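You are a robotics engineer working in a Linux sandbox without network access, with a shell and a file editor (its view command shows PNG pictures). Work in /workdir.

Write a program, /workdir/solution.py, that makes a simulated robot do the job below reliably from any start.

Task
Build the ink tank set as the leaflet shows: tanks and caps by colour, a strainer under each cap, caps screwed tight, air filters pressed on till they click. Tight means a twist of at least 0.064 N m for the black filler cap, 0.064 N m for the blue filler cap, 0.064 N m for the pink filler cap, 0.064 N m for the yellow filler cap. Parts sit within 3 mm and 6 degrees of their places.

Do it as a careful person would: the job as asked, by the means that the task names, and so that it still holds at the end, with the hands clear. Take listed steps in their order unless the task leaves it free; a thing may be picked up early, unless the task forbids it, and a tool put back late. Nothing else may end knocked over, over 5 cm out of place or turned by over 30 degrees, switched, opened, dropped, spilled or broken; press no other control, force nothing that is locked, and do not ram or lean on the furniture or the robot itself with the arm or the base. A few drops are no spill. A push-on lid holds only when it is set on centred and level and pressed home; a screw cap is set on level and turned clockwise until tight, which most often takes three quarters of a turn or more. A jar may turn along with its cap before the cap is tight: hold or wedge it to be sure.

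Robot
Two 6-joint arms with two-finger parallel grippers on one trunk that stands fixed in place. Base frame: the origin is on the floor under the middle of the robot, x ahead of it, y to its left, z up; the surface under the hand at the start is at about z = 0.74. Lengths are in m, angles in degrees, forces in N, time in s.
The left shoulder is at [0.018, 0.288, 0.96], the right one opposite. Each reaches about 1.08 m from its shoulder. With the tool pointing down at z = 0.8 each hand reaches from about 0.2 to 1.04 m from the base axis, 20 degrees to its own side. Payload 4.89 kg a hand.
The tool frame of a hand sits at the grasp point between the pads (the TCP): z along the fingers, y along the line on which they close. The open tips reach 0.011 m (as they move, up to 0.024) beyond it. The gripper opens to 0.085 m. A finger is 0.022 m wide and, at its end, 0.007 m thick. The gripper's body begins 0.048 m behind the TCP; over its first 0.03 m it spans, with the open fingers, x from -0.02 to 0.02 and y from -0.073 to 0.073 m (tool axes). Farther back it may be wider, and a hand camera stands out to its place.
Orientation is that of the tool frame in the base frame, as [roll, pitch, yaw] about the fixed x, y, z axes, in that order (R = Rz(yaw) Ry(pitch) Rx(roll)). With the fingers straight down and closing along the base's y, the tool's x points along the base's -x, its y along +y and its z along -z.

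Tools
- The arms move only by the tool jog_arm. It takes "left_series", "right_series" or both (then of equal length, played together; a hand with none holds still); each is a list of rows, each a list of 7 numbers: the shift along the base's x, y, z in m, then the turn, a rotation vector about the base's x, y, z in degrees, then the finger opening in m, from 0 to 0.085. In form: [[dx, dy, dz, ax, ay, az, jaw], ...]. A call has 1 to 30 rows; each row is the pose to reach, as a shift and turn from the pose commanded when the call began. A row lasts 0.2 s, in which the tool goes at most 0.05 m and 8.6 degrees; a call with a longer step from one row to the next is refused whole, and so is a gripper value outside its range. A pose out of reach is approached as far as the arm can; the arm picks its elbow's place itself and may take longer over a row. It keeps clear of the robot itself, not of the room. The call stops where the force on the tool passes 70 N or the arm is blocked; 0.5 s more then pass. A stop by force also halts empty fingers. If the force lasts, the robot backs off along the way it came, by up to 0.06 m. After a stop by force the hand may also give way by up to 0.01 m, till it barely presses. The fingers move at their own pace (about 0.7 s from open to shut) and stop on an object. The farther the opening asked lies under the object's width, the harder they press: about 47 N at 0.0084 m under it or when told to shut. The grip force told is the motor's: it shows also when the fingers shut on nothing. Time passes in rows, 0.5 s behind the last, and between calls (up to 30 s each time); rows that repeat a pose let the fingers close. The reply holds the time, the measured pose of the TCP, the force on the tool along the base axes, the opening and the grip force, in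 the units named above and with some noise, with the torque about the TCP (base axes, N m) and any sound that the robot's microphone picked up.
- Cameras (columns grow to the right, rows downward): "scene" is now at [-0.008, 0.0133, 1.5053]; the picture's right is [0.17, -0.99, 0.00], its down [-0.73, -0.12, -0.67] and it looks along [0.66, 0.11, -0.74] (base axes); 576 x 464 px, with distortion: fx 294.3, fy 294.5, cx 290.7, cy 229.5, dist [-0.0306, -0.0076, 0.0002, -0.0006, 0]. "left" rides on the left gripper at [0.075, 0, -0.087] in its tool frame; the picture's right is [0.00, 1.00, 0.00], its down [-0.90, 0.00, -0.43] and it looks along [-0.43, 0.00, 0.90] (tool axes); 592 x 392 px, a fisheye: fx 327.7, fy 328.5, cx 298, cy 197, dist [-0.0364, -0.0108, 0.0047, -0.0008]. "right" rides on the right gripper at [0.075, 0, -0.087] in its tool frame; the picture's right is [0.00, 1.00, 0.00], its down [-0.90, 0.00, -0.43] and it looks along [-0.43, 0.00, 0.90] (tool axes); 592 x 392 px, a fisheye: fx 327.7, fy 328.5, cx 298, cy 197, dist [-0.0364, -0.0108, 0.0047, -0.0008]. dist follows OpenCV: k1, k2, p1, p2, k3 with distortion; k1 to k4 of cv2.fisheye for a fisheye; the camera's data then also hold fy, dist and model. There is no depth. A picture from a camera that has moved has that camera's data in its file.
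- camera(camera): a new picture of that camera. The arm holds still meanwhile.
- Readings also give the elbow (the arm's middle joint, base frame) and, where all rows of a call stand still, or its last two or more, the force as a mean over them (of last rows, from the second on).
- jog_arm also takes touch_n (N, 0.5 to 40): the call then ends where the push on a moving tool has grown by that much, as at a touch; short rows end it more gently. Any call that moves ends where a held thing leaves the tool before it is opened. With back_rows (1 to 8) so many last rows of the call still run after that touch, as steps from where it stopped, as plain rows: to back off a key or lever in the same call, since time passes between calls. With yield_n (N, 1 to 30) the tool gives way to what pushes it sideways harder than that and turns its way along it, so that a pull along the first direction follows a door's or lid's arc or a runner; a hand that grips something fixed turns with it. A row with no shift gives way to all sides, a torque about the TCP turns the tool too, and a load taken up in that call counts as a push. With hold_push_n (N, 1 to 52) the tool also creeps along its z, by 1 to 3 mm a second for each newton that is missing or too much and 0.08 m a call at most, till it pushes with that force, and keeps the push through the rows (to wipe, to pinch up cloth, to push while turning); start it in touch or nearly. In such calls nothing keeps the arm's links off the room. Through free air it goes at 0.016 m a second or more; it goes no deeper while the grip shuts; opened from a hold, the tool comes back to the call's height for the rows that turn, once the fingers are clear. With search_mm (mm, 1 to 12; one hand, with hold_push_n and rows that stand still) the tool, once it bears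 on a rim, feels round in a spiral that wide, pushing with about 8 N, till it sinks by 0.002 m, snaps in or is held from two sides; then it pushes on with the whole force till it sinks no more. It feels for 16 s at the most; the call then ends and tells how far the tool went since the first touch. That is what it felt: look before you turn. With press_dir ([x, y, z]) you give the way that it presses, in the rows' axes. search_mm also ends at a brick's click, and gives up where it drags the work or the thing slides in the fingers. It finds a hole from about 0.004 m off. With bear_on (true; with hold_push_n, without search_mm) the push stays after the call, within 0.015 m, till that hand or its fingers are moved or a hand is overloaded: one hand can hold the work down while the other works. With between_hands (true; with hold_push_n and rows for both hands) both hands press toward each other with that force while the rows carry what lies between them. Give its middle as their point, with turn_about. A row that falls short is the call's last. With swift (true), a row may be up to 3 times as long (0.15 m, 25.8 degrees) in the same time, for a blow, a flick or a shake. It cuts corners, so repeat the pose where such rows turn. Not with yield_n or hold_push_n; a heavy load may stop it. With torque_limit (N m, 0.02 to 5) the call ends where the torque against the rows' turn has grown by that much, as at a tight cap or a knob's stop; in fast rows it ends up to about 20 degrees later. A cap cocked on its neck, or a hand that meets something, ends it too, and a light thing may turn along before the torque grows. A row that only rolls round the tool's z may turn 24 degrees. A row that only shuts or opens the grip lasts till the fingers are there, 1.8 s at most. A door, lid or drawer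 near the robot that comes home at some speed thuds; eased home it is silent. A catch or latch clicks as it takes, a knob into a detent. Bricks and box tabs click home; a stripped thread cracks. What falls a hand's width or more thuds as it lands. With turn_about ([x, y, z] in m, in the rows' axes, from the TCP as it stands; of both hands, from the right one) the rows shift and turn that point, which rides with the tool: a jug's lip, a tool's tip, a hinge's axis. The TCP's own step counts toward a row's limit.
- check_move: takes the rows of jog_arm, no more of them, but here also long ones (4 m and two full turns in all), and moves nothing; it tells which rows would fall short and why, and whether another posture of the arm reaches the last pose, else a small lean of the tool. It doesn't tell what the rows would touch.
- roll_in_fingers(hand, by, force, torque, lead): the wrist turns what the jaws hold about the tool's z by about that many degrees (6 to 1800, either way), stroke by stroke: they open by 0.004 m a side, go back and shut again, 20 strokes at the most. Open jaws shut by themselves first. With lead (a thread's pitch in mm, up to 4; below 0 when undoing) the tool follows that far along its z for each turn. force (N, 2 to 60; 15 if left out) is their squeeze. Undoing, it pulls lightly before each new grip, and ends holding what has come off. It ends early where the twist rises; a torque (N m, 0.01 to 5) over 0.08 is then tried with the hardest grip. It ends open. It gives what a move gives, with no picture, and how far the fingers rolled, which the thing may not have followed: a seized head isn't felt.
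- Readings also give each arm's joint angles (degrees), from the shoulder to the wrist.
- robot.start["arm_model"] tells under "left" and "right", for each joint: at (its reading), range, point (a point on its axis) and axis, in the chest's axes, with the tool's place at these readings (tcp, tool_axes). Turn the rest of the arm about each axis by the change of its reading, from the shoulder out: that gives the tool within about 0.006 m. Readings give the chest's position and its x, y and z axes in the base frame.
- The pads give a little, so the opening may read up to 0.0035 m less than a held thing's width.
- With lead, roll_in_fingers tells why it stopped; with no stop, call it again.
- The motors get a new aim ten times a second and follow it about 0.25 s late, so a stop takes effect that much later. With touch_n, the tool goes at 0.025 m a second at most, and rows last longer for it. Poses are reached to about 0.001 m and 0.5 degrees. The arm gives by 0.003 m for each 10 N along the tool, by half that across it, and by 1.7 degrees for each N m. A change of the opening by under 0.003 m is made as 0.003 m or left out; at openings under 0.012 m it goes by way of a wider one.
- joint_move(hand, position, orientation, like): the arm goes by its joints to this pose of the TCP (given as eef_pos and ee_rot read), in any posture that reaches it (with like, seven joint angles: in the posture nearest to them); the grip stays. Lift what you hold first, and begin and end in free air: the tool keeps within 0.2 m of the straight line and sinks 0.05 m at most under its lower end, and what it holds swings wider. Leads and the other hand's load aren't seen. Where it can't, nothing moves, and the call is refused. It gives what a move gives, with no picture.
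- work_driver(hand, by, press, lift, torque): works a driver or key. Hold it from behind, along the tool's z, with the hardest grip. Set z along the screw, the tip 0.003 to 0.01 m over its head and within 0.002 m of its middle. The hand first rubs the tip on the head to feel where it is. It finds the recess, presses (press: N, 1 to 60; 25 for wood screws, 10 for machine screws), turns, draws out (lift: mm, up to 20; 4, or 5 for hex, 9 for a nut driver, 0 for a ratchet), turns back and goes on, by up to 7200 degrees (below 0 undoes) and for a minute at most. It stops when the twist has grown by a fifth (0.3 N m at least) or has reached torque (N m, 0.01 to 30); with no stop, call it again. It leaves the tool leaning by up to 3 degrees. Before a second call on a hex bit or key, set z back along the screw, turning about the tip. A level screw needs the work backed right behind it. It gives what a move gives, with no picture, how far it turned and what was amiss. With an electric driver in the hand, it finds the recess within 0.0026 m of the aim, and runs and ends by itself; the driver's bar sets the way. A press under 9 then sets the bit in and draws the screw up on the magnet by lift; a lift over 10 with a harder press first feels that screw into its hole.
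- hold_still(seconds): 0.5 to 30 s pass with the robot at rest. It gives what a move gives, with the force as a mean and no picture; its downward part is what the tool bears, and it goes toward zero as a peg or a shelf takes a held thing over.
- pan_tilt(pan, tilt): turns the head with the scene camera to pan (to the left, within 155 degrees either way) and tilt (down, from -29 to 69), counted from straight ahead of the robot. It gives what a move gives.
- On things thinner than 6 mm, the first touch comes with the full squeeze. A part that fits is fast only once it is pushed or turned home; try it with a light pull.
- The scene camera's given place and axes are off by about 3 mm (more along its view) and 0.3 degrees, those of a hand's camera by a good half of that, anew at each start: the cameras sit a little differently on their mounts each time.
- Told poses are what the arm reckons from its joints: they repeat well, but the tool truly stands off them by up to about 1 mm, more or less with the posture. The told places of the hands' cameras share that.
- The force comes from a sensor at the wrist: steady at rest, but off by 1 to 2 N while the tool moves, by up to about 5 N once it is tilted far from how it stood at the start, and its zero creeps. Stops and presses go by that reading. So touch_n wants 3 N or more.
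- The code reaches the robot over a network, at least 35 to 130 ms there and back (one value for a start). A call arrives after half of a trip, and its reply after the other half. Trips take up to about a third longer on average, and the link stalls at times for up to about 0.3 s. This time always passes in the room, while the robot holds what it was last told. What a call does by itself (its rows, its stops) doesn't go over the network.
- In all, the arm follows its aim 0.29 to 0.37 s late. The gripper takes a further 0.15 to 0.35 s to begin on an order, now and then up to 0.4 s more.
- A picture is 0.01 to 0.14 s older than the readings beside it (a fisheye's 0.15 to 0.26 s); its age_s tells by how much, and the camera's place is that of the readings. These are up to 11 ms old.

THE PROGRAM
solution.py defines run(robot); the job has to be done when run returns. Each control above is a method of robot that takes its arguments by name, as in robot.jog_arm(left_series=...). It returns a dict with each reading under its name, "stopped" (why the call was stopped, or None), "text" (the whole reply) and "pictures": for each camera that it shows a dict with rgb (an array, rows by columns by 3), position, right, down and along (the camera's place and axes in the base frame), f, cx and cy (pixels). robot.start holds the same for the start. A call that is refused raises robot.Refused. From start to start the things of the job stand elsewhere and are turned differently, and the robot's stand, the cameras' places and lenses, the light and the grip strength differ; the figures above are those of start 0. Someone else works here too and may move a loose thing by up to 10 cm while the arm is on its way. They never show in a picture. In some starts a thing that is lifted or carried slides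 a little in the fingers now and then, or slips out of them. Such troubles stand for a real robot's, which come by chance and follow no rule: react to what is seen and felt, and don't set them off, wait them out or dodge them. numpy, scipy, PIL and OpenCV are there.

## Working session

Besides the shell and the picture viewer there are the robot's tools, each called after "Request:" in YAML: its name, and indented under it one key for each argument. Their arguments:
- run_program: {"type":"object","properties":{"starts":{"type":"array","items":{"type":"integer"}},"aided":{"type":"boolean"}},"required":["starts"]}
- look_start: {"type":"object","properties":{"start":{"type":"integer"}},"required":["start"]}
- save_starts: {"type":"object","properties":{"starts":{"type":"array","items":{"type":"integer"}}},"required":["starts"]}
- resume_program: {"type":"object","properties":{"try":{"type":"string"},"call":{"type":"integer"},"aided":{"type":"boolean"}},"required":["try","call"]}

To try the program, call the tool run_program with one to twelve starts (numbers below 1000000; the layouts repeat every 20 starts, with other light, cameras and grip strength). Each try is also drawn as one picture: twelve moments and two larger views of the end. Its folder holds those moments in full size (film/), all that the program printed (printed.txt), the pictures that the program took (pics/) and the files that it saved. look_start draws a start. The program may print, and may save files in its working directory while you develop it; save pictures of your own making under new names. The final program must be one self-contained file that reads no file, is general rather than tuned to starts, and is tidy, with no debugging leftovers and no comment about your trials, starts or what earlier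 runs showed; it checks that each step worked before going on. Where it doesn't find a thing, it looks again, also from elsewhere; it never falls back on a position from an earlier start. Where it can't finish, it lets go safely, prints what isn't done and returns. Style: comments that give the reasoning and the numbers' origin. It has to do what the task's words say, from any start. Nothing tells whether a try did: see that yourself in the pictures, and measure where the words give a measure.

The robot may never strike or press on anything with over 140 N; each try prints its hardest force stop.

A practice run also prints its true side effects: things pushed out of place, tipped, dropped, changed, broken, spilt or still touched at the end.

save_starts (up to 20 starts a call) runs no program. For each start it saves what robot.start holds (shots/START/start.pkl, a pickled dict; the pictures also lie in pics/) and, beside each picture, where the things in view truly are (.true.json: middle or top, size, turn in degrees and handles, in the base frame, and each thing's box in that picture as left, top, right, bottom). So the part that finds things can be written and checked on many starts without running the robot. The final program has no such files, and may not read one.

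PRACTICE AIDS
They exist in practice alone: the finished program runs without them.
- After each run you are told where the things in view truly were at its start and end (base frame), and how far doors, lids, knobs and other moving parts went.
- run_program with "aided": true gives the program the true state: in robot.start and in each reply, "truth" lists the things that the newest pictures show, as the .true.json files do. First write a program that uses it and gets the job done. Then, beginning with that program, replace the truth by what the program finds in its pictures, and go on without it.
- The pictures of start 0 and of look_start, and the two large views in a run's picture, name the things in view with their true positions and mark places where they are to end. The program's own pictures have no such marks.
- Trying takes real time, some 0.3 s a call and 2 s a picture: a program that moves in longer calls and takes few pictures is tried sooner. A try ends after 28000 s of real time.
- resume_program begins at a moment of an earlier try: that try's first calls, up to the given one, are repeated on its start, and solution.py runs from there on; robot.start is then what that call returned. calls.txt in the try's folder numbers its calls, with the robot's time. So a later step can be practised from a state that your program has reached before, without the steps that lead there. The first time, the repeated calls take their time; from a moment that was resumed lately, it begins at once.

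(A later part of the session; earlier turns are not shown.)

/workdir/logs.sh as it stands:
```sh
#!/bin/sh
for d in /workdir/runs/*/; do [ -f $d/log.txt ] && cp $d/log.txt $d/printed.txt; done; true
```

Request:
run_program:
  starts: [21,27,30,31,32,33,34,35,36,37,38,39]

```text
start 21: the program ran to its end; ended at 1212 s after 586 calls; force stops 0; side effects: none; picture: runs/027_start21/film.png
truly, at the start (base frame, m): tank holder middle [0.593, 0.131, 0.754], turned 108.0 degrees; black ink tank middle [0.461, 0.421, 0.786], turned 46.0 degrees; ink strainer middle [0.58, -0.029, 0.752], turned 110.0 degrees; blue ink tank middle [0.399, 0.173, 0.786], turned -176.0 degrees; ink strainer middle [0.7, -0.078, 0.752], turned 113.0 degrees; pink ink tank middle [0.46, 0.536, 0.786], turned -133.0 degrees; ink strainer middle [0.63, -0.216, 0.753], turned -90.0 degrees; yellow ink tank middle [0.389, 0.276, 0.786], turned 50.0 degrees; ink strainer middle [0.7, -0.161, 0.752], turned 5.0 degrees; tank cover plate middle [0.636, 0.409, 0.754], turned -85.0 degrees; black filler cap middle [0.362, -0.163, 0.752], turned -24.0 degrees; air filter middle [0.58, -0.075, 0.75], turned 48.0 degrees; blue filler cap middle [0.394, -0.302, 0.752], turned -83.0 degrees; air filter middle [0.538, -0.039, 0.75], turned 163.0 degrees; pink filler cap middle [0.427, 0.011, 0.752], turned -174.0 degrees; air filter middle [0.449, -0.18, 0.75], turned 136.0 degrees
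truly, at the end (base frame, m): tank holder middle [0.593, 0.131, 0.754], turned 108.0 degrees; black ink tank middle [0.609, 0.055, 0.794], turned 107.0 degrees; blue ink tank middle [0.593, 0.104, 0.794], turned 108.0 degrees; pink ink tank middle [0.577, 0.153, 0.794], turned 108.0 degrees; yellow ink tank middle [0.561, 0.203, 0.794], turned 108.0 degrees; tank cover plate middle [0.584, 0.129, 0.82], turned 108.0 degrees; black filler cap middle [0.619, 0.058, 0.838], turned 39.0 degrees; air filter middle [0.56, 0.148, 0.834], turned 96.0 degrees; blue filler cap middle [0.603, 0.107, 0.838], turned 104.0 degrees; air filter middle [0.592, 0.049, 0.834], turned -167.0 degrees; pink filler cap middle [0.587, 0.157, 0.838], turned -125.0 degrees; air filter middle [0.576, 0.098, 0.834], turned -160.0 degrees; yellow filler cap middle [0.571, 0.206, 0.838], turned 14.0 degrees; air filter middle [0.544, 0.197, 0.834], turned -1.0 degrees; cover rest middle [0.636, 0.409, 0.746], turned -85.0 degrees
Again, since the yellow tank slipped out of the fingers
Again, since the blue cap slipped out of the fingers
Again, since the pink cap isn't where it was
Again, since the air filter slipped out of the fingers
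END real 1987 cpu 99 calls 585

start 27: the program ran to its end; ended at 650 s after 313 calls; force stops 0; side effects: none; picture: runs/027_start27/film.png
truly, at the start (base frame, m): tank holder middle [0.685, 0.165, 0.754], turned 1.0 degrees; black ink tank middle [0.56, 0.513, 0.786], turned -12.0 degrees; ink strainer middle [0.679, 0.019, 0.752], turned -72.0 degrees; blue ink tank middle [0.542, 0.32, 0.786], turned 72.0 degrees; ink strainer middle [0.779, -0.006, 0.753], turned -105.0 degrees; pink ink tank middle [0.549, 0.602, 0.786], turned 87.0 degrees; ink strainer middle [0.659, -0.148, 0.752], turned -156.0 degrees; yellow ink tank middle [0.688, 0.325, 0.786], turned 126.0 degrees; ink strainer middle [0.796, -0.177, 0.752], turned 153.0 degrees; tank cover plate middle [0.728, 0.519, 0.754], turned -118.0 degrees; black filler cap middle [0.511, 0.06, 0.752], turned 8.0 degrees; air filter middle [0.559, 0.007, 0.75], turned -12.0 degrees; blue filler cap middle [0.493, -0.177, 0.752], turned 167.0 degrees; air filter middle [0.531, -0.029, 0.75], turned 171.0 degrees; pink filler cap middle [0.559, 0.078, 0.752], turned 91.0 degrees; air filter middle [0.492, -0.067, 0.75], turned 176.0 degrees
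truly, at the end (base frame, m): tank holder middle [0.684, 0.166, 0.754], turned 2.0 degrees; black ink tank middle [0.606, 0.172, 0.794], turned 2.0 degrees; ink strainer middle [0.607, 0.161, 0.835], turned -130.0 degrees; blue ink tank middle [0.658, 0.174, 0.794], turned 2.0 degrees; ink strainer middle [0.711, 0.165, 0.835], turned 180.0 degrees; pink ink tank middle [0.71, 0.176, 0.794], turned 2.0 degrees; ink strainer middle [0.659, 0.163, 0.835], turned 158.0 degrees; yellow ink tank middle [0.762, 0.177, 0.794], turned 2.0 degrees; ink strainer middle [0.831, 0.163, 0.749], turned -120.0 degrees; tank cover plate middle [0.684, 0.174, 0.82], turned 1.0 degrees; black filler cap middle [0.511, 0.06, 0.752], turned 8.0 degrees; air filter middle [0.559, 0.007, 0.75], turned -12.0 degrees; blue filler cap middle [0.493, -0.177, 0.752], turned 167.0 degrees; air filter middle [0.531, -0.029, 0.75], turned 171.0 degrees; pink filler cap middle [0.559, 0.078, 0.752], turned 91.0 degrees; air filter middle [0.492, -0.067, 0.75], turned 176.0 degrees
Again, since the cover plate slipped out of the fingers
Again, since the fingers didn't close on the cover plate
Again, since the fingers didn't close on the cover plate
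Again, since the fingers didn't close on the cover plate
Again, since the fingers didn't close on the cover plate
Again, since the fingers didn't close on the cover plate
Again, since the strainer slipped out of the fingers
Again, since no hand can get at the strainer
Again, since no hand can get at the strainer
Again, since no hand can get at the strainer
Again, since no hand can get at the strainer
Again, since no hand can get at the strainer
Again, since no hand can get at the strainer
Again, since no hand can get at the strainer
Again, since no hand can get at the strainer
Again, since no hand can get at the strainer
Again, since no hand can get at the strainer
Again, since no hand can get at the strainer
Stopped: no hand can get at the strainer
END real 969 cpu 114 calls 312

start 30: the program ran to its end; ended at 1272 s after 625 calls; force stops 0; side effects: none; picture: runs/027_start30/film.png
truly, at the start (base frame, m): tank holder middle [0.608, 0.255, 0.754], turned 11.0 degrees; black ink tank middle [0.647, 0.668, 0.786], turned -118.0 degrees; ink strainer middle [0.799, 0.334, 0.752], turned -75.0 degrees; blue ink tank middle [0.605, 0.478, 0.786], turned -70.0 degrees; ink strainer middle [0.74, 0.058, 0.753], turned -95.0 degrees; pink ink tank middle [0.763, 0.709, 0.786], turned 146.0 degrees; ink strainer middle [0.865, 0.077, 0.752], turned 66.0 degrees; yellow ink tank middle [0.685, 0.576, 0.786], turned -83.0 degrees; ink strainer middle [0.73, -0.046, 0.753], turned -95.0 degrees; tank cover plate middle [0.821, 0.543, 0.754], turned -104.0 degrees; black filler cap middle [0.556, 0.07, 0.752], turned 55.0 degrees; air filter middle [0.635, 0.159, 0.75], turned 131.0 degrees; blue filler cap middle [0.613, 0.05, 0.752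], turned 178.0 degrees; air filter middle [0.675, 0.107, 0.75], turned 110.0 degrees; pink filler cap middle [0.519, 0.155, 0.752], turned 59.0 degrees; air filter middle [0.654, -0.059, 0.75], turned -76.0 degrees
truly, at the end (base frame, m): tank holder middle [0.608, 0.255, 0.754], turned 11.0 degrees; black ink tank middle [0.53, 0.249, 0.794], turned 11.0 degrees; blue ink tank middle [0.581, 0.259, 0.794], turned 11.0 degrees; pink ink tank middle [0.632, 0.269, 0.794], turned 10.0 degrees; yellow ink tank middle [0.683, 0.278, 0.794], turned 11.0 degrees; tank cover plate middle [0.606, 0.264, 0.82], turned 11.0 degrees; black filler cap middle [0.532, 0.238, 0.838], turned -132.0 degrees; air filter middle [0.527, 0.267, 0.834], turned 67.0 degrees; blue filler cap middle [0.583, 0.248, 0.838], turned 114.0 degrees; air filter middle [0.577, 0.277, 0.834], turned 46.0 degrees; pink filler cap middle [0.634, 0.258, 0.838], turned 30.0 degrees; air filter middle [0.629, 0.286, 0.834], turned -124.0 degrees; yellow filler cap middle [0.685, 0.267, 0.838], turned -17.0 degrees; air filter middle [0.679, 0.296, 0.834], turned 83.0 degrees
Again, since the yellow tank slipped out of the fingers
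Again, since the strainer isn't where it was
Again, since the strainer slipped out of the fingers
Again, since the black cap slipped out of the fingers
Again, since the pink cap isn't where it was
END real 2046 cpu 137 calls 624

start 31: the program ran to its end; ended at 1234 s after 615 calls; force stops 0; side effects: none; picture: runs/027_start31/film.png
truly, at the start (base frame, m): tank holder middle [0.698, 0.264, 0.754], turned 162.0 degrees; black ink tank middle [0.598, 0.667, 0.786], turned 169.0 degrees; ink strainer middle [0.664, 0.051, 0.752], turned 54.0 degrees; blue ink tank middle [0.469, 0.294, 0.786], turned 53.0 degrees; ink strainer middle [0.53, 0.094, 0.752], turned 99.0 degrees; pink ink tank middle [0.702, 0.689, 0.786], turned -14.0 degrees; ink strainer middle [0.771, -0.066, 0.753], turned -80.0 degrees; yellow ink tank middle [0.571, 0.462, 0.786], turned -152.0 degrees; ink strainer middle [0.765, -0.227, 0.752], turned 20.0 degrees; tank cover plate middle [0.728, 0.498, 0.754], turned -96.0 degrees; black filler cap middle [0.536, -0.015, 0.752], turned -131.0 degrees; air filter middle [0.504, 0.164, 0.75], turned -27.0 degrees; blue filler cap middle [0.466, -0.027, 0.752], turned 2.0 degrees; air filter middle [0.635, 0.093, 0.75], turned 4.0 degrees; pink filler cap middle [0.58, 0.134, 0.752], turned 25.0 degrees; air filter middle [0.629, -0.045, 0.75], turned -160.0 degrees
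truly, at the end (base frame, m): tank holder middle [0.698, 0.264, 0.754], turned 162.0 degrees; black ink tank middle [0.769, 0.23, 0.794], turned 161.0 degrees; blue ink tank middle [0.72, 0.247, 0.794], turned 161.0 degrees; pink ink tank middle [0.671, 0.263, 0.794], turned 162.0 degrees; yellow ink tank middle [0.621, 0.28, 0.794], turned 161.0 degrees; tank cover plate middle [0.696, 0.255, 0.82], turned 162.0 degrees; black filler cap middle [0.773, 0.24, 0.838], turned -29.0 degrees; air filter middle [0.764, 0.213, 0.834], turned 60.0 degrees; blue filler cap middle [0.723, 0.257, 0.838], turned 104.0 degrees; air filter middle [0.714, 0.23, 0.834], turned 90.0 degrees; pink filler cap middle [0.674, 0.274, 0.838], turned 112.0 degrees; air filter middle [0.665, 0.246, 0.834], turned -59.0 degrees; yellow filler cap middle [0.625, 0.29, 0.838], turned 46.0 degrees; air filter middle [0.616, 0.262, 0.834], turned 113.0 degrees; cover rest middle [0.726, 0.499, 0.746], turned -96.0 degrees
Again, since the yellow tank slipped out of the fingers
Again, since the cover plate slipped out of the fingers
Again, since the strainer isn't where it was
Again, since the strainer isn't where it was
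Again, since the strainer slipped out of the fingers
Again, since the strainer slipped out of the fingers
END real 1989 cpu 107 calls 614

start 32: the program ran to its end; ended at 1634 s after 750 calls; force stops 0; side effects: none; picture: runs/027_start32/film.png
truly, at the start (base frame, m): tank holder middle [0.626, 0.13, 0.754], turned -89.0 degrees; black ink tank middle [0.514, 0.526, 0.786], turned -104.0 degrees; ink strainer middle [0.83, 0.022, 0.752], turned 105.0 degrees; blue ink tank middle [0.669, 0.299, 0.786], turned -24.0 degrees; ink strainer middle [0.943, -0.072, 0.752], turned 41.0 degrees; pink ink tank middle [0.603, 0.553, 0.786], turned -40.0 degrees; ink strainer middle [0.9, -0.137, 0.752], turned -92.0 degrees; yellow ink tank middle [0.599, 0.443, 0.786], turned -142.0 degrees; ink strainer middle [0.644, -0.228, 0.752], turned -27.0 degrees; tank cover plate middle [0.804, 0.461, 0.754], turned -100.0 degrees; black filler cap middle [0.509, -0.077, 0.752], turned -98.0 degrees; air filter middle [0.809, 0.07, 0.75], turned 147.0 degrees; blue filler cap middle [0.676, -0.143, 0.752], turned -131.0 degrees; air filter middle [0.556, -0.01, 0.75], turned -5.0 degrees; pink filler cap middle [0.531, 0.045, 0.752], turned 87.0 degrees; air filter middle [0.721, -0.043, 0.75], turned 44.0 degrees
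truly, at the end (base frame, m): tank holder middle [0.626, 0.13, 0.754], turned -89.0 degrees; black ink tank middle [0.633, 0.208, 0.794], turned -90.0 degrees; blue ink tank middle [0.634, 0.156, 0.794], turned -89.0 degrees; pink ink tank middle [0.635, 0.104, 0.794], turned -90.0 degrees; yellow ink tank middle [0.636, 0.051, 0.794], turned -89.0 degrees; tank cover plate middle [0.635, 0.13, 0.82], turned -89.0 degrees; black filler cap middle [0.622, 0.208, 0.838], turned -69.0 degrees; air filter middle [0.653, 0.104, 0.834], turned 163.0 degrees; blue filler cap middle [0.623, 0.156, 0.838], turned -93.0 degrees; air filter middle [0.651, 0.208, 0.834], turned -75.0 degrees; pink filler cap middle [0.624, 0.104, 0.838], turned 103.0 degrees; air filter middle [0.652, 0.156, 0.834], turned 76.0 degrees; yellow filler cap middle [0.625, 0.051, 0.838], turned 14.0 degrees; air filter middle [0.654, 0.052, 0.834], turned 179.0 degrees
Again, since the yellow tank slipped out of the fingers
Again, since the yellow tank isn't where it was
Again, since the yellow tank slipped out of the fingers
Again, since no hand can get at the yellow tank
Again, since the yellow tank isn't where it was
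Again, since no hand can get at the yellow tank
Again, since no hand can get at the yellow tank
Again, since no hand can get at the yellow tank
Again, since the cover plate slipped out of the fingers
Again, since the left hand didn't get there: stopped in row 26 (left hand): the force on the tool changed by as much as was asked; the commanded pose now lies on the row's line, as far along as the tool got
Again, since the left hand didn't get there: stopped in row 26 (left hand): the force on the tool changed by as much as was asked; the commanded pose now lies on the row's line, as far along as the tool got
Again, since the left hand didn't get there: stopped in row 26 (left hand): the force on the tool changed by as much as was asked; the commanded pose now lies on the row's line, as far along as the tool got
Again, since the left hand didn't get there: stopped in row 26 (left hand): the force on the tool changed by as much as was asked; the commanded pose now lies on the row's line, as far along as the tool got
Again, since the left hand didn't get there: stopped in row 26 (left hand): the force on the tool changed by as much as was asked; the commanded pose now lies on the row's line, as far along as the tool got
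Again, since the left hand didn't get there: stopped in row 26 (left hand): the force on the tool changed by as much as was asked; the commanded pose now lies on the row's line, as far along as the tool got
Again, since the left hand didn't get there: stopped in row 26 (left hand): the force on the tool changed by as much as was asked; the commanded pose now lies on the row's line, as far along as the tool got
Again, since the cover plate slipped out of the fingers
Again, since the cover plate slipped out of the fingers
Again, since the air filter slipped out of the fingers
END real 2426 cpu 224 calls 749

start 33: the program ran to its end; ended at 1292 s after 640 calls; force stops 0; side effects: none; picture: runs/027_start33/film.png
truly, at the start (base frame, m): tank holder middle [0.668, 0.211, 0.754], turned 64.0 degrees; black ink tank middle [0.485, 0.43, 0.786], turned -44.0 degrees; ink strainer middle [0.704, 0.054, 0.752], turned 154.0 degrees; blue ink tank middle [0.455, 0.31, 0.786], turned 141.0 degrees; ink strainer middle [0.776, 0.0, 0.752], turned -118.0 degrees; pink ink tank middle [0.601, 0.543, 0.786], turned -35.0 degrees; ink strainer middle [0.815, -0.146, 0.752], turned 47.0 degrees; yellow ink tank middle [0.571, 0.388, 0.786], turned 23.0 degrees; ink strainer middle [0.747, -0.134, 0.752], turned -103.0 degrees; tank cover plate middle [0.71, 0.53, 0.754], turned -90.0 degrees; black filler cap middle [0.539, 0.067, 0.752], turned -114.0 degrees; air filter middle [0.61, 0.055, 0.75], turned 170.0 degrees; blue filler cap middle [0.448, -0.185, 0.752], turned 115.0 degrees; air filter middle [0.627, -0.106, 0.75], turned -146.0 degrees; pink filler cap middle [0.474, 0.138, 0.752], turned 145.0 degrees; air filter middle [0.568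, -0.101, 0.75], turned -89.0 degrees
truly, at the end (base frame, m): tank holder middle [0.669, 0.21, 0.754], turned 64.0 degrees; black ink tank middle [0.627, 0.144, 0.794], turned 63.0 degrees; blue ink tank middle [0.65, 0.191, 0.794], turned 64.0 degrees; pink ink tank middle [0.672, 0.238, 0.794], turned 63.0 degrees; yellow ink tank middle [0.695, 0.284, 0.794], turned 63.0 degrees; tank cover plate middle [0.66, 0.214, 0.82], turned 63.0 degrees; black filler cap middle [0.637, 0.139, 0.838], turned -110.0 degrees; air filter middle [0.611, 0.152, 0.834], turned -155.0 degrees; blue filler cap middle [0.659, 0.186, 0.838], turned 134.0 degrees; air filter middle [0.634, 0.199, 0.834], turned -142.0 degrees; pink filler cap middle [0.682, 0.233, 0.838], turned 133.0 degrees; air filter middle [0.679, 0.292, 0.834], turned -103.0 degrees; yellow filler cap middle [0.705, 0.279, 0.838], turned -91.0 degrees; air filter middle [0.656, 0.246, 0.834], turned -38.0 degrees; cover rest middle [0.71, 0.53, 0.746], turned -90.0 degrees
Again, since the cover plate slipped out of the fingers
Again, since the fingers didn't close on the cover plate
Again, since the fingers didn't close on the cover plate
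Again, since the fingers didn't close on the cover plate
Again, since no hand can get at the cover plate
Again, since the strainer slipped out of the fingers
Again, since the fingers didn't close on the strainer
Again, since the strainer isn't where it was
Again, since the strainer isn't where it was
Again, since the strainer isn't where it was
Again, since the air filter slipped out of the fingers
END real 2015 cpu 121 calls 639

start 34: the program ran to its end; ended at 1335 s after 653 calls; force stops 0; side effects: none; picture: runs/027_start34/film.png
truly, at the start (base frame, m): tank holder middle [0.728, 0.233, 0.754], turned 148.0 degrees; black ink tank middle [0.591, 0.48, 0.786], turned 174.0 degrees; ink strainer middle [0.881, 0.126, 0.752], turned -13.0 degrees; blue ink tank middle [0.614, 0.398, 0.786], turned -88.0 degrees; ink strainer middle [0.771, 0.009, 0.752], turned -58.0 degrees; pink ink tank middle [0.64, 0.641, 0.786], turned -154.0 degrees; ink strainer middle [0.944, -0.124, 0.752], turned -11.0 degrees; yellow ink tank middle [0.708, 0.463, 0.786], turned 158.0 degrees; ink strainer middle [0.958, -0.184, 0.752], turned 134.0 degrees; tank cover plate middle [0.826, 0.526, 0.754], turned -69.0 degrees; black filler cap middle [0.636, 0.104, 0.752], turned 33.0 degrees; air filter middle [0.699, 0.057, 0.75], turned 15.0 degrees; blue filler cap middle [0.704, -0.09, 0.752], turned -46.0 degrees; air filter middle [0.706, 0.0, 0.75], turned -132.0 degrees; pink filler cap middle [0.66, -0.014, 0.752], turned 73.0 degrees; yellow filler cap middle [0.676, -0.155, 0.752], turned -55.0 degrees
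truly, at the end (base frame, m): tank holder middle [0.729, 0.233, 0.754], turned 148.0 degrees; black ink tank middle [0.79, 0.184, 0.794], turned 147.0 degrees; blue ink tank middle [0.746, 0.212, 0.794], turned 147.0 degrees; pink ink tank middle [0.702, 0.239, 0.794], turned 147.0 degrees; yellow ink tank middle [0.658, 0.267, 0.794], turned 147.0 degrees; tank cover plate middle [0.724, 0.225, 0.82], turned -33.0 degrees; black filler cap middle [0.796, 0.193, 0.838], turned 105.0 degrees; air filter middle [0.78, 0.169, 0.834], turned 103.0 degrees; blue filler cap middle [0.752, 0.221, 0.838], turned 41.0 degrees; air filter middle [0.736, 0.196, 0.834], turned -31.0 degrees; pink filler cap middle [0.708, 0.249, 0.838], turned 161.0 degrees; air filter middle [0.648, 0.252, 0.834], turned 73.0 degrees; yellow filler cap middle [0.664, 0.276, 0.838], turned 32.0 degrees; air filter middle [0.692, 0.224, 0.834], turned 13.0 degrees
Again, since the pink tank slipped out of the fingers
Again, since the cover plate slipped out of the fingers
Again, since the cover plate can't be brought into reach
Again, since the air filter slipped out of the fingers
Again, since the air filter slipped out of the fingers
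END real 2103 cpu 130 calls 652

start 35: the program ran to its end; ended at 541 s after 194 calls; force stops 0; side effects: none; picture: runs/027_start35/film.png
truly, at the start (base frame, m): tank holder middle [0.723, 0.192, 0.754], turned -169.0 degrees; black ink tank middle [0.514, 0.438, 0.786], turned -24.0 degrees; ink strainer middle [0.783, 0.021, 0.752], turned -108.0 degrees; blue ink tank middle [0.629, 0.326, 0.786], turned 99.0 degrees; ink strainer middle [0.846, -0.085, 0.752], turned -22.0 degrees; pink ink tank middle [0.735, 0.533, 0.786], turned 121.0 degrees; ink strainer middle [0.873, -0.13, 0.752], turned -7.0 degrees; yellow ink tank middle [0.592, 0.415, 0.786], turned -100.0 degrees; ink strainer middle [0.719, -0.096, 0.752], turned -71.0 degrees; tank cover plate middle [0.853, 0.455, 0.754], turned -80.0 degrees; black filler cap middle [0.568, -0.183, 0.752], turned -165.0 degrees; air filter middle [0.7, -0.045, 0.75], turned 45.0 degrees; blue filler cap middle [0.646, -0.257, 0.752], turned 45.0 degrees; air filter middle [0.668, -0.103, 0.75], turned 19.0 degrees; pink filler cap middle [0.52, 0.079, 0.752], turned 142.0 degrees; air filter middle [0.666, -0.171, 0.75], turned -29.0 degrees
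truly, at the end (base frame, m): tank holder middle [0.723, 0.192, 0.754], turned -169.0 degrees; black ink tank middle [0.801, 0.197, 0.794], turned -169.0 degrees; ink strainer middle [0.783, 0.021, 0.752], turned -108.0 degrees; blue ink tank middle [0.75, 0.188, 0.794], turned -169.0 degrees; ink strainer middle [0.846, -0.085, 0.752], turned -22.0 degrees; pink ink tank middle [0.7, 0.178, 0.794], turned -169.0 degrees; ink strainer middle [0.873, -0.13, 0.752], turned -7.0 degrees; yellow ink tank middle [0.648, 0.168, 0.794], turned -169.0 degrees; ink strainer middle [0.719, -0.096, 0.752], turned -71.0 degrees; tank cover plate middle [0.732, 0.252, 0.748], turned -168.0 degrees; black filler cap middle [0.568, -0.183, 0.752], turned -165.0 degrees; air filter middle [0.7, -0.045, 0.75], turned 45.0 degrees; blue filler cap middle [0.646, -0.257, 0.752], turned 45.0 degrees; air filter middle [0.668, -0.103, 0.75], turned 19.0 degrees; pink filler cap middle [0.52, 0.079, 0.752], turned 142.0 degrees; air filter middle [0.666, -0.171, 0.75], turned -29.0 degrees
e the left hand didn't get there: stopped in row 26 (left hand): the force on the tool changed by as much as was asked; the commanded pose now lies on the row's line, as far along as the tool got
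Again, since the left hand didn't get there: stopped in row 26 (left hand): the force on the tool changed by as much as was asked; the commanded pose now lies on the row's line, as far along as the tool got
Again, since the left hand didn't get there: stopped in row 26 (left hand): the force on the tool changed by as much as was asked; the commanded pose now lies on the row's line, as far along as the tool got
Again, since the left hand didn't get there: stopped in row 26 (left hand): the force on the tool changed by as much as was asked; the commanded pose now lies on the row's line, as far along as the tool got
Again, since the left hand didn't get there: stopped in row 26 (left hand): the force on the tool changed by as much as was asked; the commanded pose now lies on the row's line, as far along as the tool got
Again, since the left hand didn't get there: stopped in row 26 (left hand): the force on the tool changed by as much as was asked; the commanded pose now lies on the row's line, as far along as the tool got
Again, since the left hand didn't get there: stopped in row 26 (left hand): the force on the tool changed by as much as was asked; the commanded pose now lies on the row's line, as far along as the tool got
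Again, since the left hand didn't get there: stopped in row 26 (left hand): the force on the tool changed by as much as was asked; the commanded pose now lies on the row's line, as far along as the tool got
Again, since the left hand didn't get there: stopped in row 26 (left hand): the force on the tool changed by as much as was asked; the commanded pose now lies on the row's line, as far along as the tool got
Again, since the left hand didn't get there: stopped in row 26 (left hand): the force on the tool changed by as much as was asked; the commanded pose now lies on the row's line, as far along as the tool got
Again, since the left hand didn't get there: stopped in row 26 (left hand): the force on the tool changed by as much as was asked; the commanded pose now lies on the row's line, as far along as the tool got
Stopped: the left hand didn't get there: stopped in row 26 (left hand): the force on the tool changed by as much as was asked; the commanded pose now lies on the row's line, as far along as the tool got
END real 878 cpu 122 calls 193

start 36: the program ran to its end; ended at 1900 s after 1154 calls; force stops 0; side effects: none; picture: runs/027_start36/film.png
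truly, at the start (base frame, m): tank holder middle [0.619, 0.179, 0.754], turned -1.0 degrees; black ink tank middle [0.518, 0.4, 0.786], turned -26.0 degrees; ink strainer middle [0.757, 0.055, 0.752], turned -93.0 degrees; blue ink tank middle [0.602, 0.322, 0.786], turned 89.0 degrees; ink strainer middle [0.708, -0.146, 0.753], turned -178.0 degrees; pink ink tank middle [0.676, 0.613, 0.786], turned 168.0 degrees; ink strainer middle [0.779, -0.192, 0.752], turned 161.0 degrees; yellow ink tank middle [0.661, 0.436, 0.786], turned 87.0 degrees; ink strainer middle [0.843, -0.289, 0.752], turned -102.0 degrees; tank cover plate middle [0.778, 0.416, 0.754], turned -94.0 degrees; black filler cap middle [0.511, -0.151, 0.752], turned -126.0 degrees; air filter middle [0.498, 0.012, 0.75], turned 13.0 degrees; blue filler cap middle [0.516, -0.291, 0.752], turned 83.0 degrees; air filter middle [0.529, -0.236, 0.75], turned 20.0 degrees; pink filler cap middle [0.482, -0.066, 0.752], turned -20.0 degrees; air filter middle [0.59, -0.246, 0.75], turned -75.0 degrees
truly, at the end (base frame, m): 
Again, since the yellow tank slipped out of the fingers
Again, since the strainer slipped out of the fingers
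Again, since the pink cap slipped out of the fingers
Again, since the pink cap isn't where it was
Again, since the pink cap doesn't go in
Again, since the pink cap doesn't go in
Again, since the pink cap doesn't go in
Again, since the pink cap doesn't go in
Again, since the pink cap doesn't go in
Again, since the pink cap doesn't go in
Again, since the pink cap doesn't go in
Again, since the pink cap doesn't go in
Again, since the pink cap doesn't go in
Again, since the pink cap doesn't go in
Stopped: the pink cap doesn't go in
END real 3794 cpu 118 calls 1153

start 37: the program ran to its end; ended at 1014 s after 515 calls; force stops 0; side effects: none; picture: runs/027_start37/film.png
truly, at the start (base frame, m): tank holder middle [0.561, 0.188, 0.754], turned 161.0 degrees; black ink tank middle [0.426, 0.434, 0.786], turned 2.0 degrees; ink strainer middle [0.599, 0.02, 0.752], turned 16.0 degrees; blue ink tank middle [0.509, 0.308, 0.786], turned -85.0 degrees; ink strainer middle [0.575, -0.044, 0.752], turned -6.0 degrees; pink ink tank middle [0.475, 0.534, 0.786], turned 138.0 degrees; ink strainer middle [0.646, -0.126, 0.752], turned -110.0 degrees; yellow ink tank middle [0.441, 0.338, 0.786], turned -8.0 degrees; ink strainer middle [0.589, -0.234, 0.752], turned 122.0 degrees; tank cover plate middle [0.628, 0.459, 0.754], turned -64.0 degrees; black filler cap middle [0.405, -0.126, 0.752], turned 62.0 degrees; air filter middle [0.494, 0.069, 0.75], turned 6.0 degrees; blue filler cap middle [0.43, -0.23, 0.752], turned -1.0 degrees; air filter middle [0.567, -0.128, 0.75], turned 109.0 degrees; pink filler cap middle [0.484, -0.023, 0.752], turned 56.0 degrees; air filter middle [0.546, -0.084, 0.75], turned -108.0 degrees
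truly, at the end (base frame, m): tank holder middle [0.561, 0.188, 0.754], turned 161.0 degrees; black ink tank middle [0.632, 0.155, 0.794], turned 161.0 degrees; blue ink tank middle [0.583, 0.171, 0.794], turned 161.0 degrees; pink ink tank middle [0.533, 0.188, 0.794], turned 161.0 degrees; yellow ink tank middle [0.484, 0.205, 0.794], turned 161.0 degrees; tank cover plate middle [0.557, 0.18, 0.82], turned 162.0 degrees; black filler cap middle [0.636, 0.165, 0.838], turned -178.0 degrees; air filter middle [0.626, 0.138, 0.834], turned 107.0 degrees; blue filler cap middle [0.586, 0.182, 0.838], turned 115.0 degrees; air filter middle [0.528, 0.171, 0.834], turned -135.0 degrees; pink filler cap middle [0.537, 0.199, 0.838], turned 157.0 degrees; air filter middle [0.577, 0.154, 0.834], turned -7.0 degrees; yellow filler cap middle [0.488, 0.215, 0.838], turned 44.0 degrees; air filter middle [0.478, 0.188, 0.834], turned 173.0 degrees; cover rest middle [0.628, 0.459, 0.746], turned -64.0 degrees
Again, since the blue tank slipped out of the fingers
Again, since the cover plate slipped out of the fingers
Again, since the strainer slipped out of the fingers
END real 1720 cpu 88 calls 514

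start 38: the program ran to its end; ended at 1679 s after 1117 calls; force stops 0; side effects: none; picture: runs/027_start38/film.png
truly, at the start (base frame, m): tank holder middle [0.611, 0.121, 0.754], turned -18.0 degrees; black ink tank middle [0.527, 0.535, 0.786], turned -90.0 degrees; ink strainer middle [0.63, 0.018, 0.752], turned 108.0 degrees; blue ink tank middle [0.586, 0.306, 0.786], turned 40.0 degrees; ink strainer middle [0.769, 0.046, 0.752], turned 88.0 degrees; pink ink tank middle [0.636, 0.618, 0.786], turned -21.0 degrees; ink strainer middle [0.73, -0.116, 0.753], turned -90.0 degrees; yellow ink tank middle [0.613, 0.466, 0.786], turned 42.0 degrees; ink strainer middle [0.783, -0.24, 0.752], turned -100.0 degrees; tank cover plate middle [0.714, 0.426, 0.754], turned -96.0 degrees; black filler cap middle [0.48, -0.012, 0.752], turned 89.0 degrees; air filter middle [0.467, 0.028, 0.75], turned 1.0 degrees; blue filler cap middle [0.635, -0.202, 0.752], turned -120.0 degrees; air filter middle [0.66, -0.061, 0.75], turned -149.0 degrees; pink filler cap middle [0.575, -0.074, 0.752], turned 85.0 degrees; air filter middle [0.559, -0.033, 0.75], turned -95.0 degrees
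truly, at the end (base frame, m): tank holder middle [0.611, 0.12, 0.754], turned -17.0 degrees; black ink tank middle [0.539, 0.151, 0.794], turned -18.0 degrees; blue ink tank middle [0.589, 0.135, 0.794], turned -17.0 degrees; ink strainer middle [0.586, 0.124, 0.835], turned 170.0 degrees; pink ink tank middle [0.639, 0.12, 0.794], turned -17.0 degrees; ink strainer middle [0.636, 0.109, 0.835], turned 13.0 degrees; yellow ink tank middle [0.688, 0.105, 0.794], turned -17.0 degrees; ink strainer middle [0.685, 0.094, 0.835], turned 17.0 degrees; tank cover plate middle [0.613, 0.128, 0.82], turned -17.0 degrees; black filler cap middle [0.536, 0.141, 0.838], turned -170.0 degrees; air filter middle [0.467, 0.028, 0.75], turned 1.0 degrees; blue filler cap middle [0.634, 0.261, 0.752], turned -74.0 degrees; air filter middle [0.66, -0.061, 0.75], turned -149.0 degrees; pink filler cap middle [0.575, -0.074, 0.752], turned 85.0 degrees; air filter middle [0.559, -0.033, 0.75], turned -95.0 degrees; yellow filler cap middle [0.528, -0.165, 0.752], turned -110.0 degrees
Again, since the pink tank slipped out of the fingers
Again, since the blue cap slipped out of the fingers
Again, since the blue cap doesn't go in
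Again, since the blue cap doesn't go in
Again, since the blue cap doesn't go in
Again, since the blue cap doesn't go in
Again, since the blue cap doesn't go in
Again, since the blue cap doesn't go in
Again, since the blue cap doesn't go in
Again, since the blue cap doesn't go in
Again, since the blue cap doesn't go in
Again, since the blue cap doesn't go in
Again, since the blue cap doesn't go in
Stopped: the blue cap doesn't go in
END real 3308 cpu 100 calls 1116

start 39: the program ran to its end; ended at 1003 s after 506 calls; force stops 0; side effects: none; picture: runs/027_start39/film.png
truly, at the start (base frame, m): tank holder middle [0.664, 0.254, 0.754], turned -98.0 degrees; black ink tank middle [0.514, 0.444, 0.786], turned -131.0 degrees; ink strainer middle [0.605, 0.086, 0.752], turned 50.0 degrees; blue ink tank middle [0.538, 0.233, 0.786], turned 5.0 degrees; ink strainer middle [0.684, 0.002, 0.752], turned -92.0 degrees; pink ink tank middle [0.579, 0.601, 0.786], turned 44.0 degrees; ink strainer middle [0.696, -0.109, 0.752], turned 38.0 degrees; yellow ink tank middle [0.497, 0.343, 0.786], turned -36.0 degrees; ink strainer middle [0.636, -0.193, 0.752], turned 129.0 degrees; tank cover plate middle [0.733, 0.501, 0.754], turned -95.0 degrees; black filler cap middle [0.473, -0.09, 0.752], turned -87.0 degrees; air filter middle [0.661, 0.111, 0.75], turned -44.0 degrees; blue filler cap middle [0.485, -0.24, 0.752], turned -167.0 degrees; air filter middle [0.512, 0.052, 0.75], turned 139.0 degrees; pink filler cap middle [0.471, 0.118, 0.752], turned -20.0 degrees; air filter middle [0.516, -0.123, 0.75], turned -8.0 degrees
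truly, at the end (base frame, m): tank holder middle [0.664, 0.254, 0.754], turned -98.0 degrees; black ink tank middle [0.684, 0.33, 0.794], turned -99.0 degrees; blue ink tank middle [0.676, 0.279, 0.794], turned -99.0 degrees; pink ink tank middle [0.669, 0.227, 0.794], turned -98.0 degrees; yellow ink tank middle [0.661, 0.176, 0.794], turned -99.0 degrees; tank cover plate middle [0.673, 0.252, 0.82], turned -98.0 degrees; black filler cap middle [0.673, 0.332, 0.838], turned -51.0 degrees; air filter middle [0.694, 0.276, 0.834], turned -142.0 degrees; blue filler cap middle [0.665, 0.28, 0.838], turned -130.0 degrees; air filter middle [0.702, 0.327, 0.834], turned 160.0 degrees; pink filler cap middle [0.658, 0.228, 0.838], turned -13.0 degrees; air filter middle [0.679, 0.173, 0.834], turned 132.0 degrees; yellow filler cap middle [0.65, 0.177, 0.838], turned -34.0 degrees; air filter middle [0.687, 0.224, 0.834], turned 26.0 degrees; cover rest middle [0.733, 0.501, 0.746], turned -95.0 degrees
Again, since the cover plate slipped out of the fingers
Again, since the air filter slipped out of the fingers
END real 1713 cpu 102 calls 505
```

```bash
cd /workdir; ./logs.sh; python3 summ.py runs/027_start{27,32,33,34,35,36,38} | sed 's/stopped in row [0-9]* (left hand): the force[^;]*; the commanded[^;]*got/TOUCH/g' | cut -c1-1000
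```

```text
== runs/027_start27 END real 969 cpu 114 calls 312
 tan:0 tan:0 tan:0 tan:0
  cover plate t217 p0: L190 !the cover plate slipped out of the fingers; L194 find; L217 !the fingers didn't close on the cover plate; L232 !the fingers didn't close on the cover plate; L248 !the fingers didn't close on the cover plate; L253 push_clear; L259 find; L281 !the fingers didn't close on the cover plate; L297 !the fingers didn't close on the cover plate
 str:0 str:0 str:0
  strainer 3 t495 p0: L438 relocate; L478 INJECT ('strainer', 4, 'carry', 0.9896609248701624) strainer (762.8 153.8 867.7) y-88.6 l0.1; L479 heard thud; L481 !the strainer slipped out of the fingers; L492 find; L504 relocate; L505 push_clear; L506 !no hand can get at the strainer; ...42 more; L685 !no hand can get at the strainer; L686 Stopped: no hand can get at the strainer

== runs/027_start32 END real 2426 cpu 224 calls 749
 tan:0 tan:0 tan:0
  yellow tank 3 t173 p0: L161 INJECT ('tank', 4, 'near', 0.6881742498505048) yellow tank (634.3 92.1 861.8) y-88.7 l0.3; L164 !the yellow tank slipped out of the fingers; L168 find; L197 relocate; L221 relocate; L231 !the yellow tank isn't where it was; L235 find; L265 relocate; ...25 more; L562 find; L601 relocate
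  cover plate t557 p0: L669 INJECT ('plate', 1, 'carry', 0.8943776632563584) cover plate (563.8 128.2 855.8) y-89.2 l0.2; L670 heard thud; L672 !the cover plate slipped out of the fingers; L676 find; L686 relocate; L709 relocate; L710 push_clear; L714 !the left hand didn't get there: TOUCH; ...29 more; L917 !the cover plate slipped out of the fingers; L921 find
 str:0 str:0
  strainer 2 t980 p0: L1036 relocate
  strainer 3 t1051 p0: L1092 relocate
 cap:0 cap:0 cap:0 cap:0
  air filter 0 t1460 p0: L1422 INJECT ('filter', 1, 'near', 0.8227166065006725) air filter (650.9 207.6 839.4) y0.6 l0.0; L1425 !the air filter slipped out of the fingers
 fil:0 fil:0 fil:0
== runs/027_start33 END real 2015 cpu 121 calls 639
 tan:0 tan:0 tan:0 tan:0
  cover plate t206 p0: L189 INJECT ('plate', 1, 'carry', 0.7413513291902578) cover plate (719.0 263.5 855.1) y112.2 l0.1; L192 !the cover plate slipped out of the fingers; L196 find; L207 relocate; L219 !the fingers didn't close on the cover plate; L224 relocate; L236 !the fingers didn't close on the cover plate; L241 relocate; ...3 more; L261 find; L271 relocate
 str:0 str:0
  strainer 2 t445 p0: L417 INJECT ('strainer', 3, 'carry', 0.529658182897749) strainer (718.3 110.0 795.6) y-26.9 l0.2; L420 !the strainer slipped out of the fingers; L424 relocate
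  strainer 3 t540 p0: L488 find; L504 relocate; L521 !the fingers didn't close on the strainer; L525 relocate; L540 !the strainer isn't where it was; L544 find; L575 !the strainer isn't where it was; L579 push_clear; ...3 more; L659 SLIDE (-9.7 -0.2 13.8) [-135.4  -78.    43.1]; L665 relocate
 cap:0 cap:0 cap:0 cap:0 fil:0
  air filter 1 t1136 p0: L1007 INJECT ('filter', 2, 'carry', 0.46758714163952064) air filter (514.3 112.9 783.1) y-27.6 l0.1; L1010 !the air filter slipped out of the fingers
 fil:0
  air filter 3 t1241 p0: L1090 find

== runs/027_start34 END real 2103 cpu 130 calls 652
 tan:0 tan:0
  pink tank 2 t135 p0: L128 INJECT ('tank', 3, 'carry', 0.28845929373012946) pink tank (610.6 504.6 787.1) y-170.4 l0.5; L131 !the pink tank slipped out of the fingers; L135 find; L172 relocate; L205 SLIDE (0.3 0.0 77.2) [ -0.5   0.3 -90.1]; L211 relocate
 tan:0
  cover plate t300 p0: L308 INJECT ('plate', 1, 'carry', 0.8124433298457988) cover plate (718.6 213.8 856.0) y116.4 l0.3; L311 !the cover plate slipped out of the fingers; L321 find; L331 relocate; L364 SLIDE (-1.2 0.5 38.1) [ 0.2 -0.3  0.1]; L370 relocate; L393 relocate; L394 push_clear; ...5 more; L429 relocate; L464 SLIDE (69.8 0.0 28.3) [-0.3 -4.7  0.1]
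 str:0 str:0
  strainer 2 t601 p0: L574 relocate
  strainer 3 t675 p0: L631 relocate
 cap:0 cap:0 cap:0 cap:0 fil:0
  air filter 1 t1114 p0: L976 INJECT ('filter', 3, 'carry', 0.8773858159030468) air filter (738.9 199.1 866.8) y57.8 l0.4; L979 !the air filter slipped out of the fingers
 fil:0
  air filter 3 t1190 p0: L1042 relocate; L1058 heard thud; L1059 !the air filter slipped out of the fingers; L1063 find; L1093 relocate; L1127 SLIDE (-9.8 0.4 30.6) [  82.1   -0.1 -160.1]

== runs/027_start35 END real 878 cpu 122 calls 193

  black tank 0 t27 p0: L87 SLIDE (0.2 -0.1 69.6) [0.2 0.3 0.2]
  blue tank 1 t104 p0: L115 INJECT ('tank', 2, 'carry', 0.052669573608333464) blue tank (629.0 327.3 787.3) y98.7 l0.2; L118 !the blue tank slipped out of the fingers; L122 find; L178 SLIDE (0.1 -0.0 71.2) [ 0.1 -0.2  0.2]
 tan:0 tan:0
  cover plate t250 p0: L267 INJECT ('plate', 1, 'carry', 0.871401234110604) cover plate (711.9 252.1 855.8) y-169.3 l0.3; L268 heard thud; L270 !the cover plate slipped out of the fingers; L274 find; L284 relocate; L285 push_clear; L288 !the left hand didn't get there: TOUCH; L292 find; ...38 more; L466 !the left hand didn't get there: TOUCH; L467 Stopped: the left hand didn't get there: TOUCH

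== runs/027_start36 END real 3794 cpu 118 calls 1153
 tan:0 tan:0 tan:0
  yellow tank 3 t188 p0: L158 INJECT ('tank', 4, 'carry', 0.2407972463479653) yellow tank (707.1 381.0 787.0) y65.7 l0.2; L161 !the yellow tank slipped out of the fingers; L166 find
 pla:0 str:0 str:0
  strainer 2 t375 p0: L315 relocate
  strainer 3 t450 p0: L371 relocate; L428 INJECT ('strainer', 4, 'near', 0.18446587363712108) strainer (697.0 174.9 857.0) y-90.5 l0.1; L431 !the strainer slipped out of the fingers
 cap:0
  blue cap 1 t614 p0: L506 relocate
  pink cap 2 t744 p0: L606 INJECT ('cap', 4, 'carry', 0.7911274641735788) pink cap (645.7 160.6 866.9) y-90.8 l0.0; L607 heard thud; L609 !the pink cap slipped out of the fingers; L619 find; L635 relocate; L652 !the pink cap isn't where it was; L656 relocate; L679 relocate; ...9 more; L1758 !the pink cap doesn't go in; L1759 Stopped: the pink cap doesn't go in

== runs/027_start38 END real 3308 cpu 100 calls 1116

  black tank 0 t27 p0: L87 SLIDE (0.1 0.6 68.9) [0.1 0.3 0.2]
 tan:0
  pink tank 2 t139 p0: L150 INJECT ('tank', 3, 'peck', 0.017229541716357266) pink tank (638.0 120.7 771.1) y-17.4 l0.2; L153 !the pink tank slipped out of the fingers
 tan:0
  cover plate t216 p0: L224 INJECT ('plate', 1, 'peck', 0.8265250126997955) cover plate (612.9 129.0 822.0) y-16.8 l0.2
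 str:0 str:0 str:0
  strainer 3 t367 p0: L338 relocate
 cap:0
  blue cap 1 t525 p0: L464 INJECT ('cap', 2, 'carry', 0.8223490704869069) blue cap (585.4 117.3 866.6) y65.1 l0.2; L465 heard thud; L467 !the blue cap slipped out of the fingers; L477 find; L492 relocate; L611 !the blue cap doesn't go in; L717 !the blue cap doesn't go in; L823 !the blue cap doesn't go in; ...8 more; L1687 !the blue cap doesn't go in; L1688 Stopped: the blue cap doesn't go in
```

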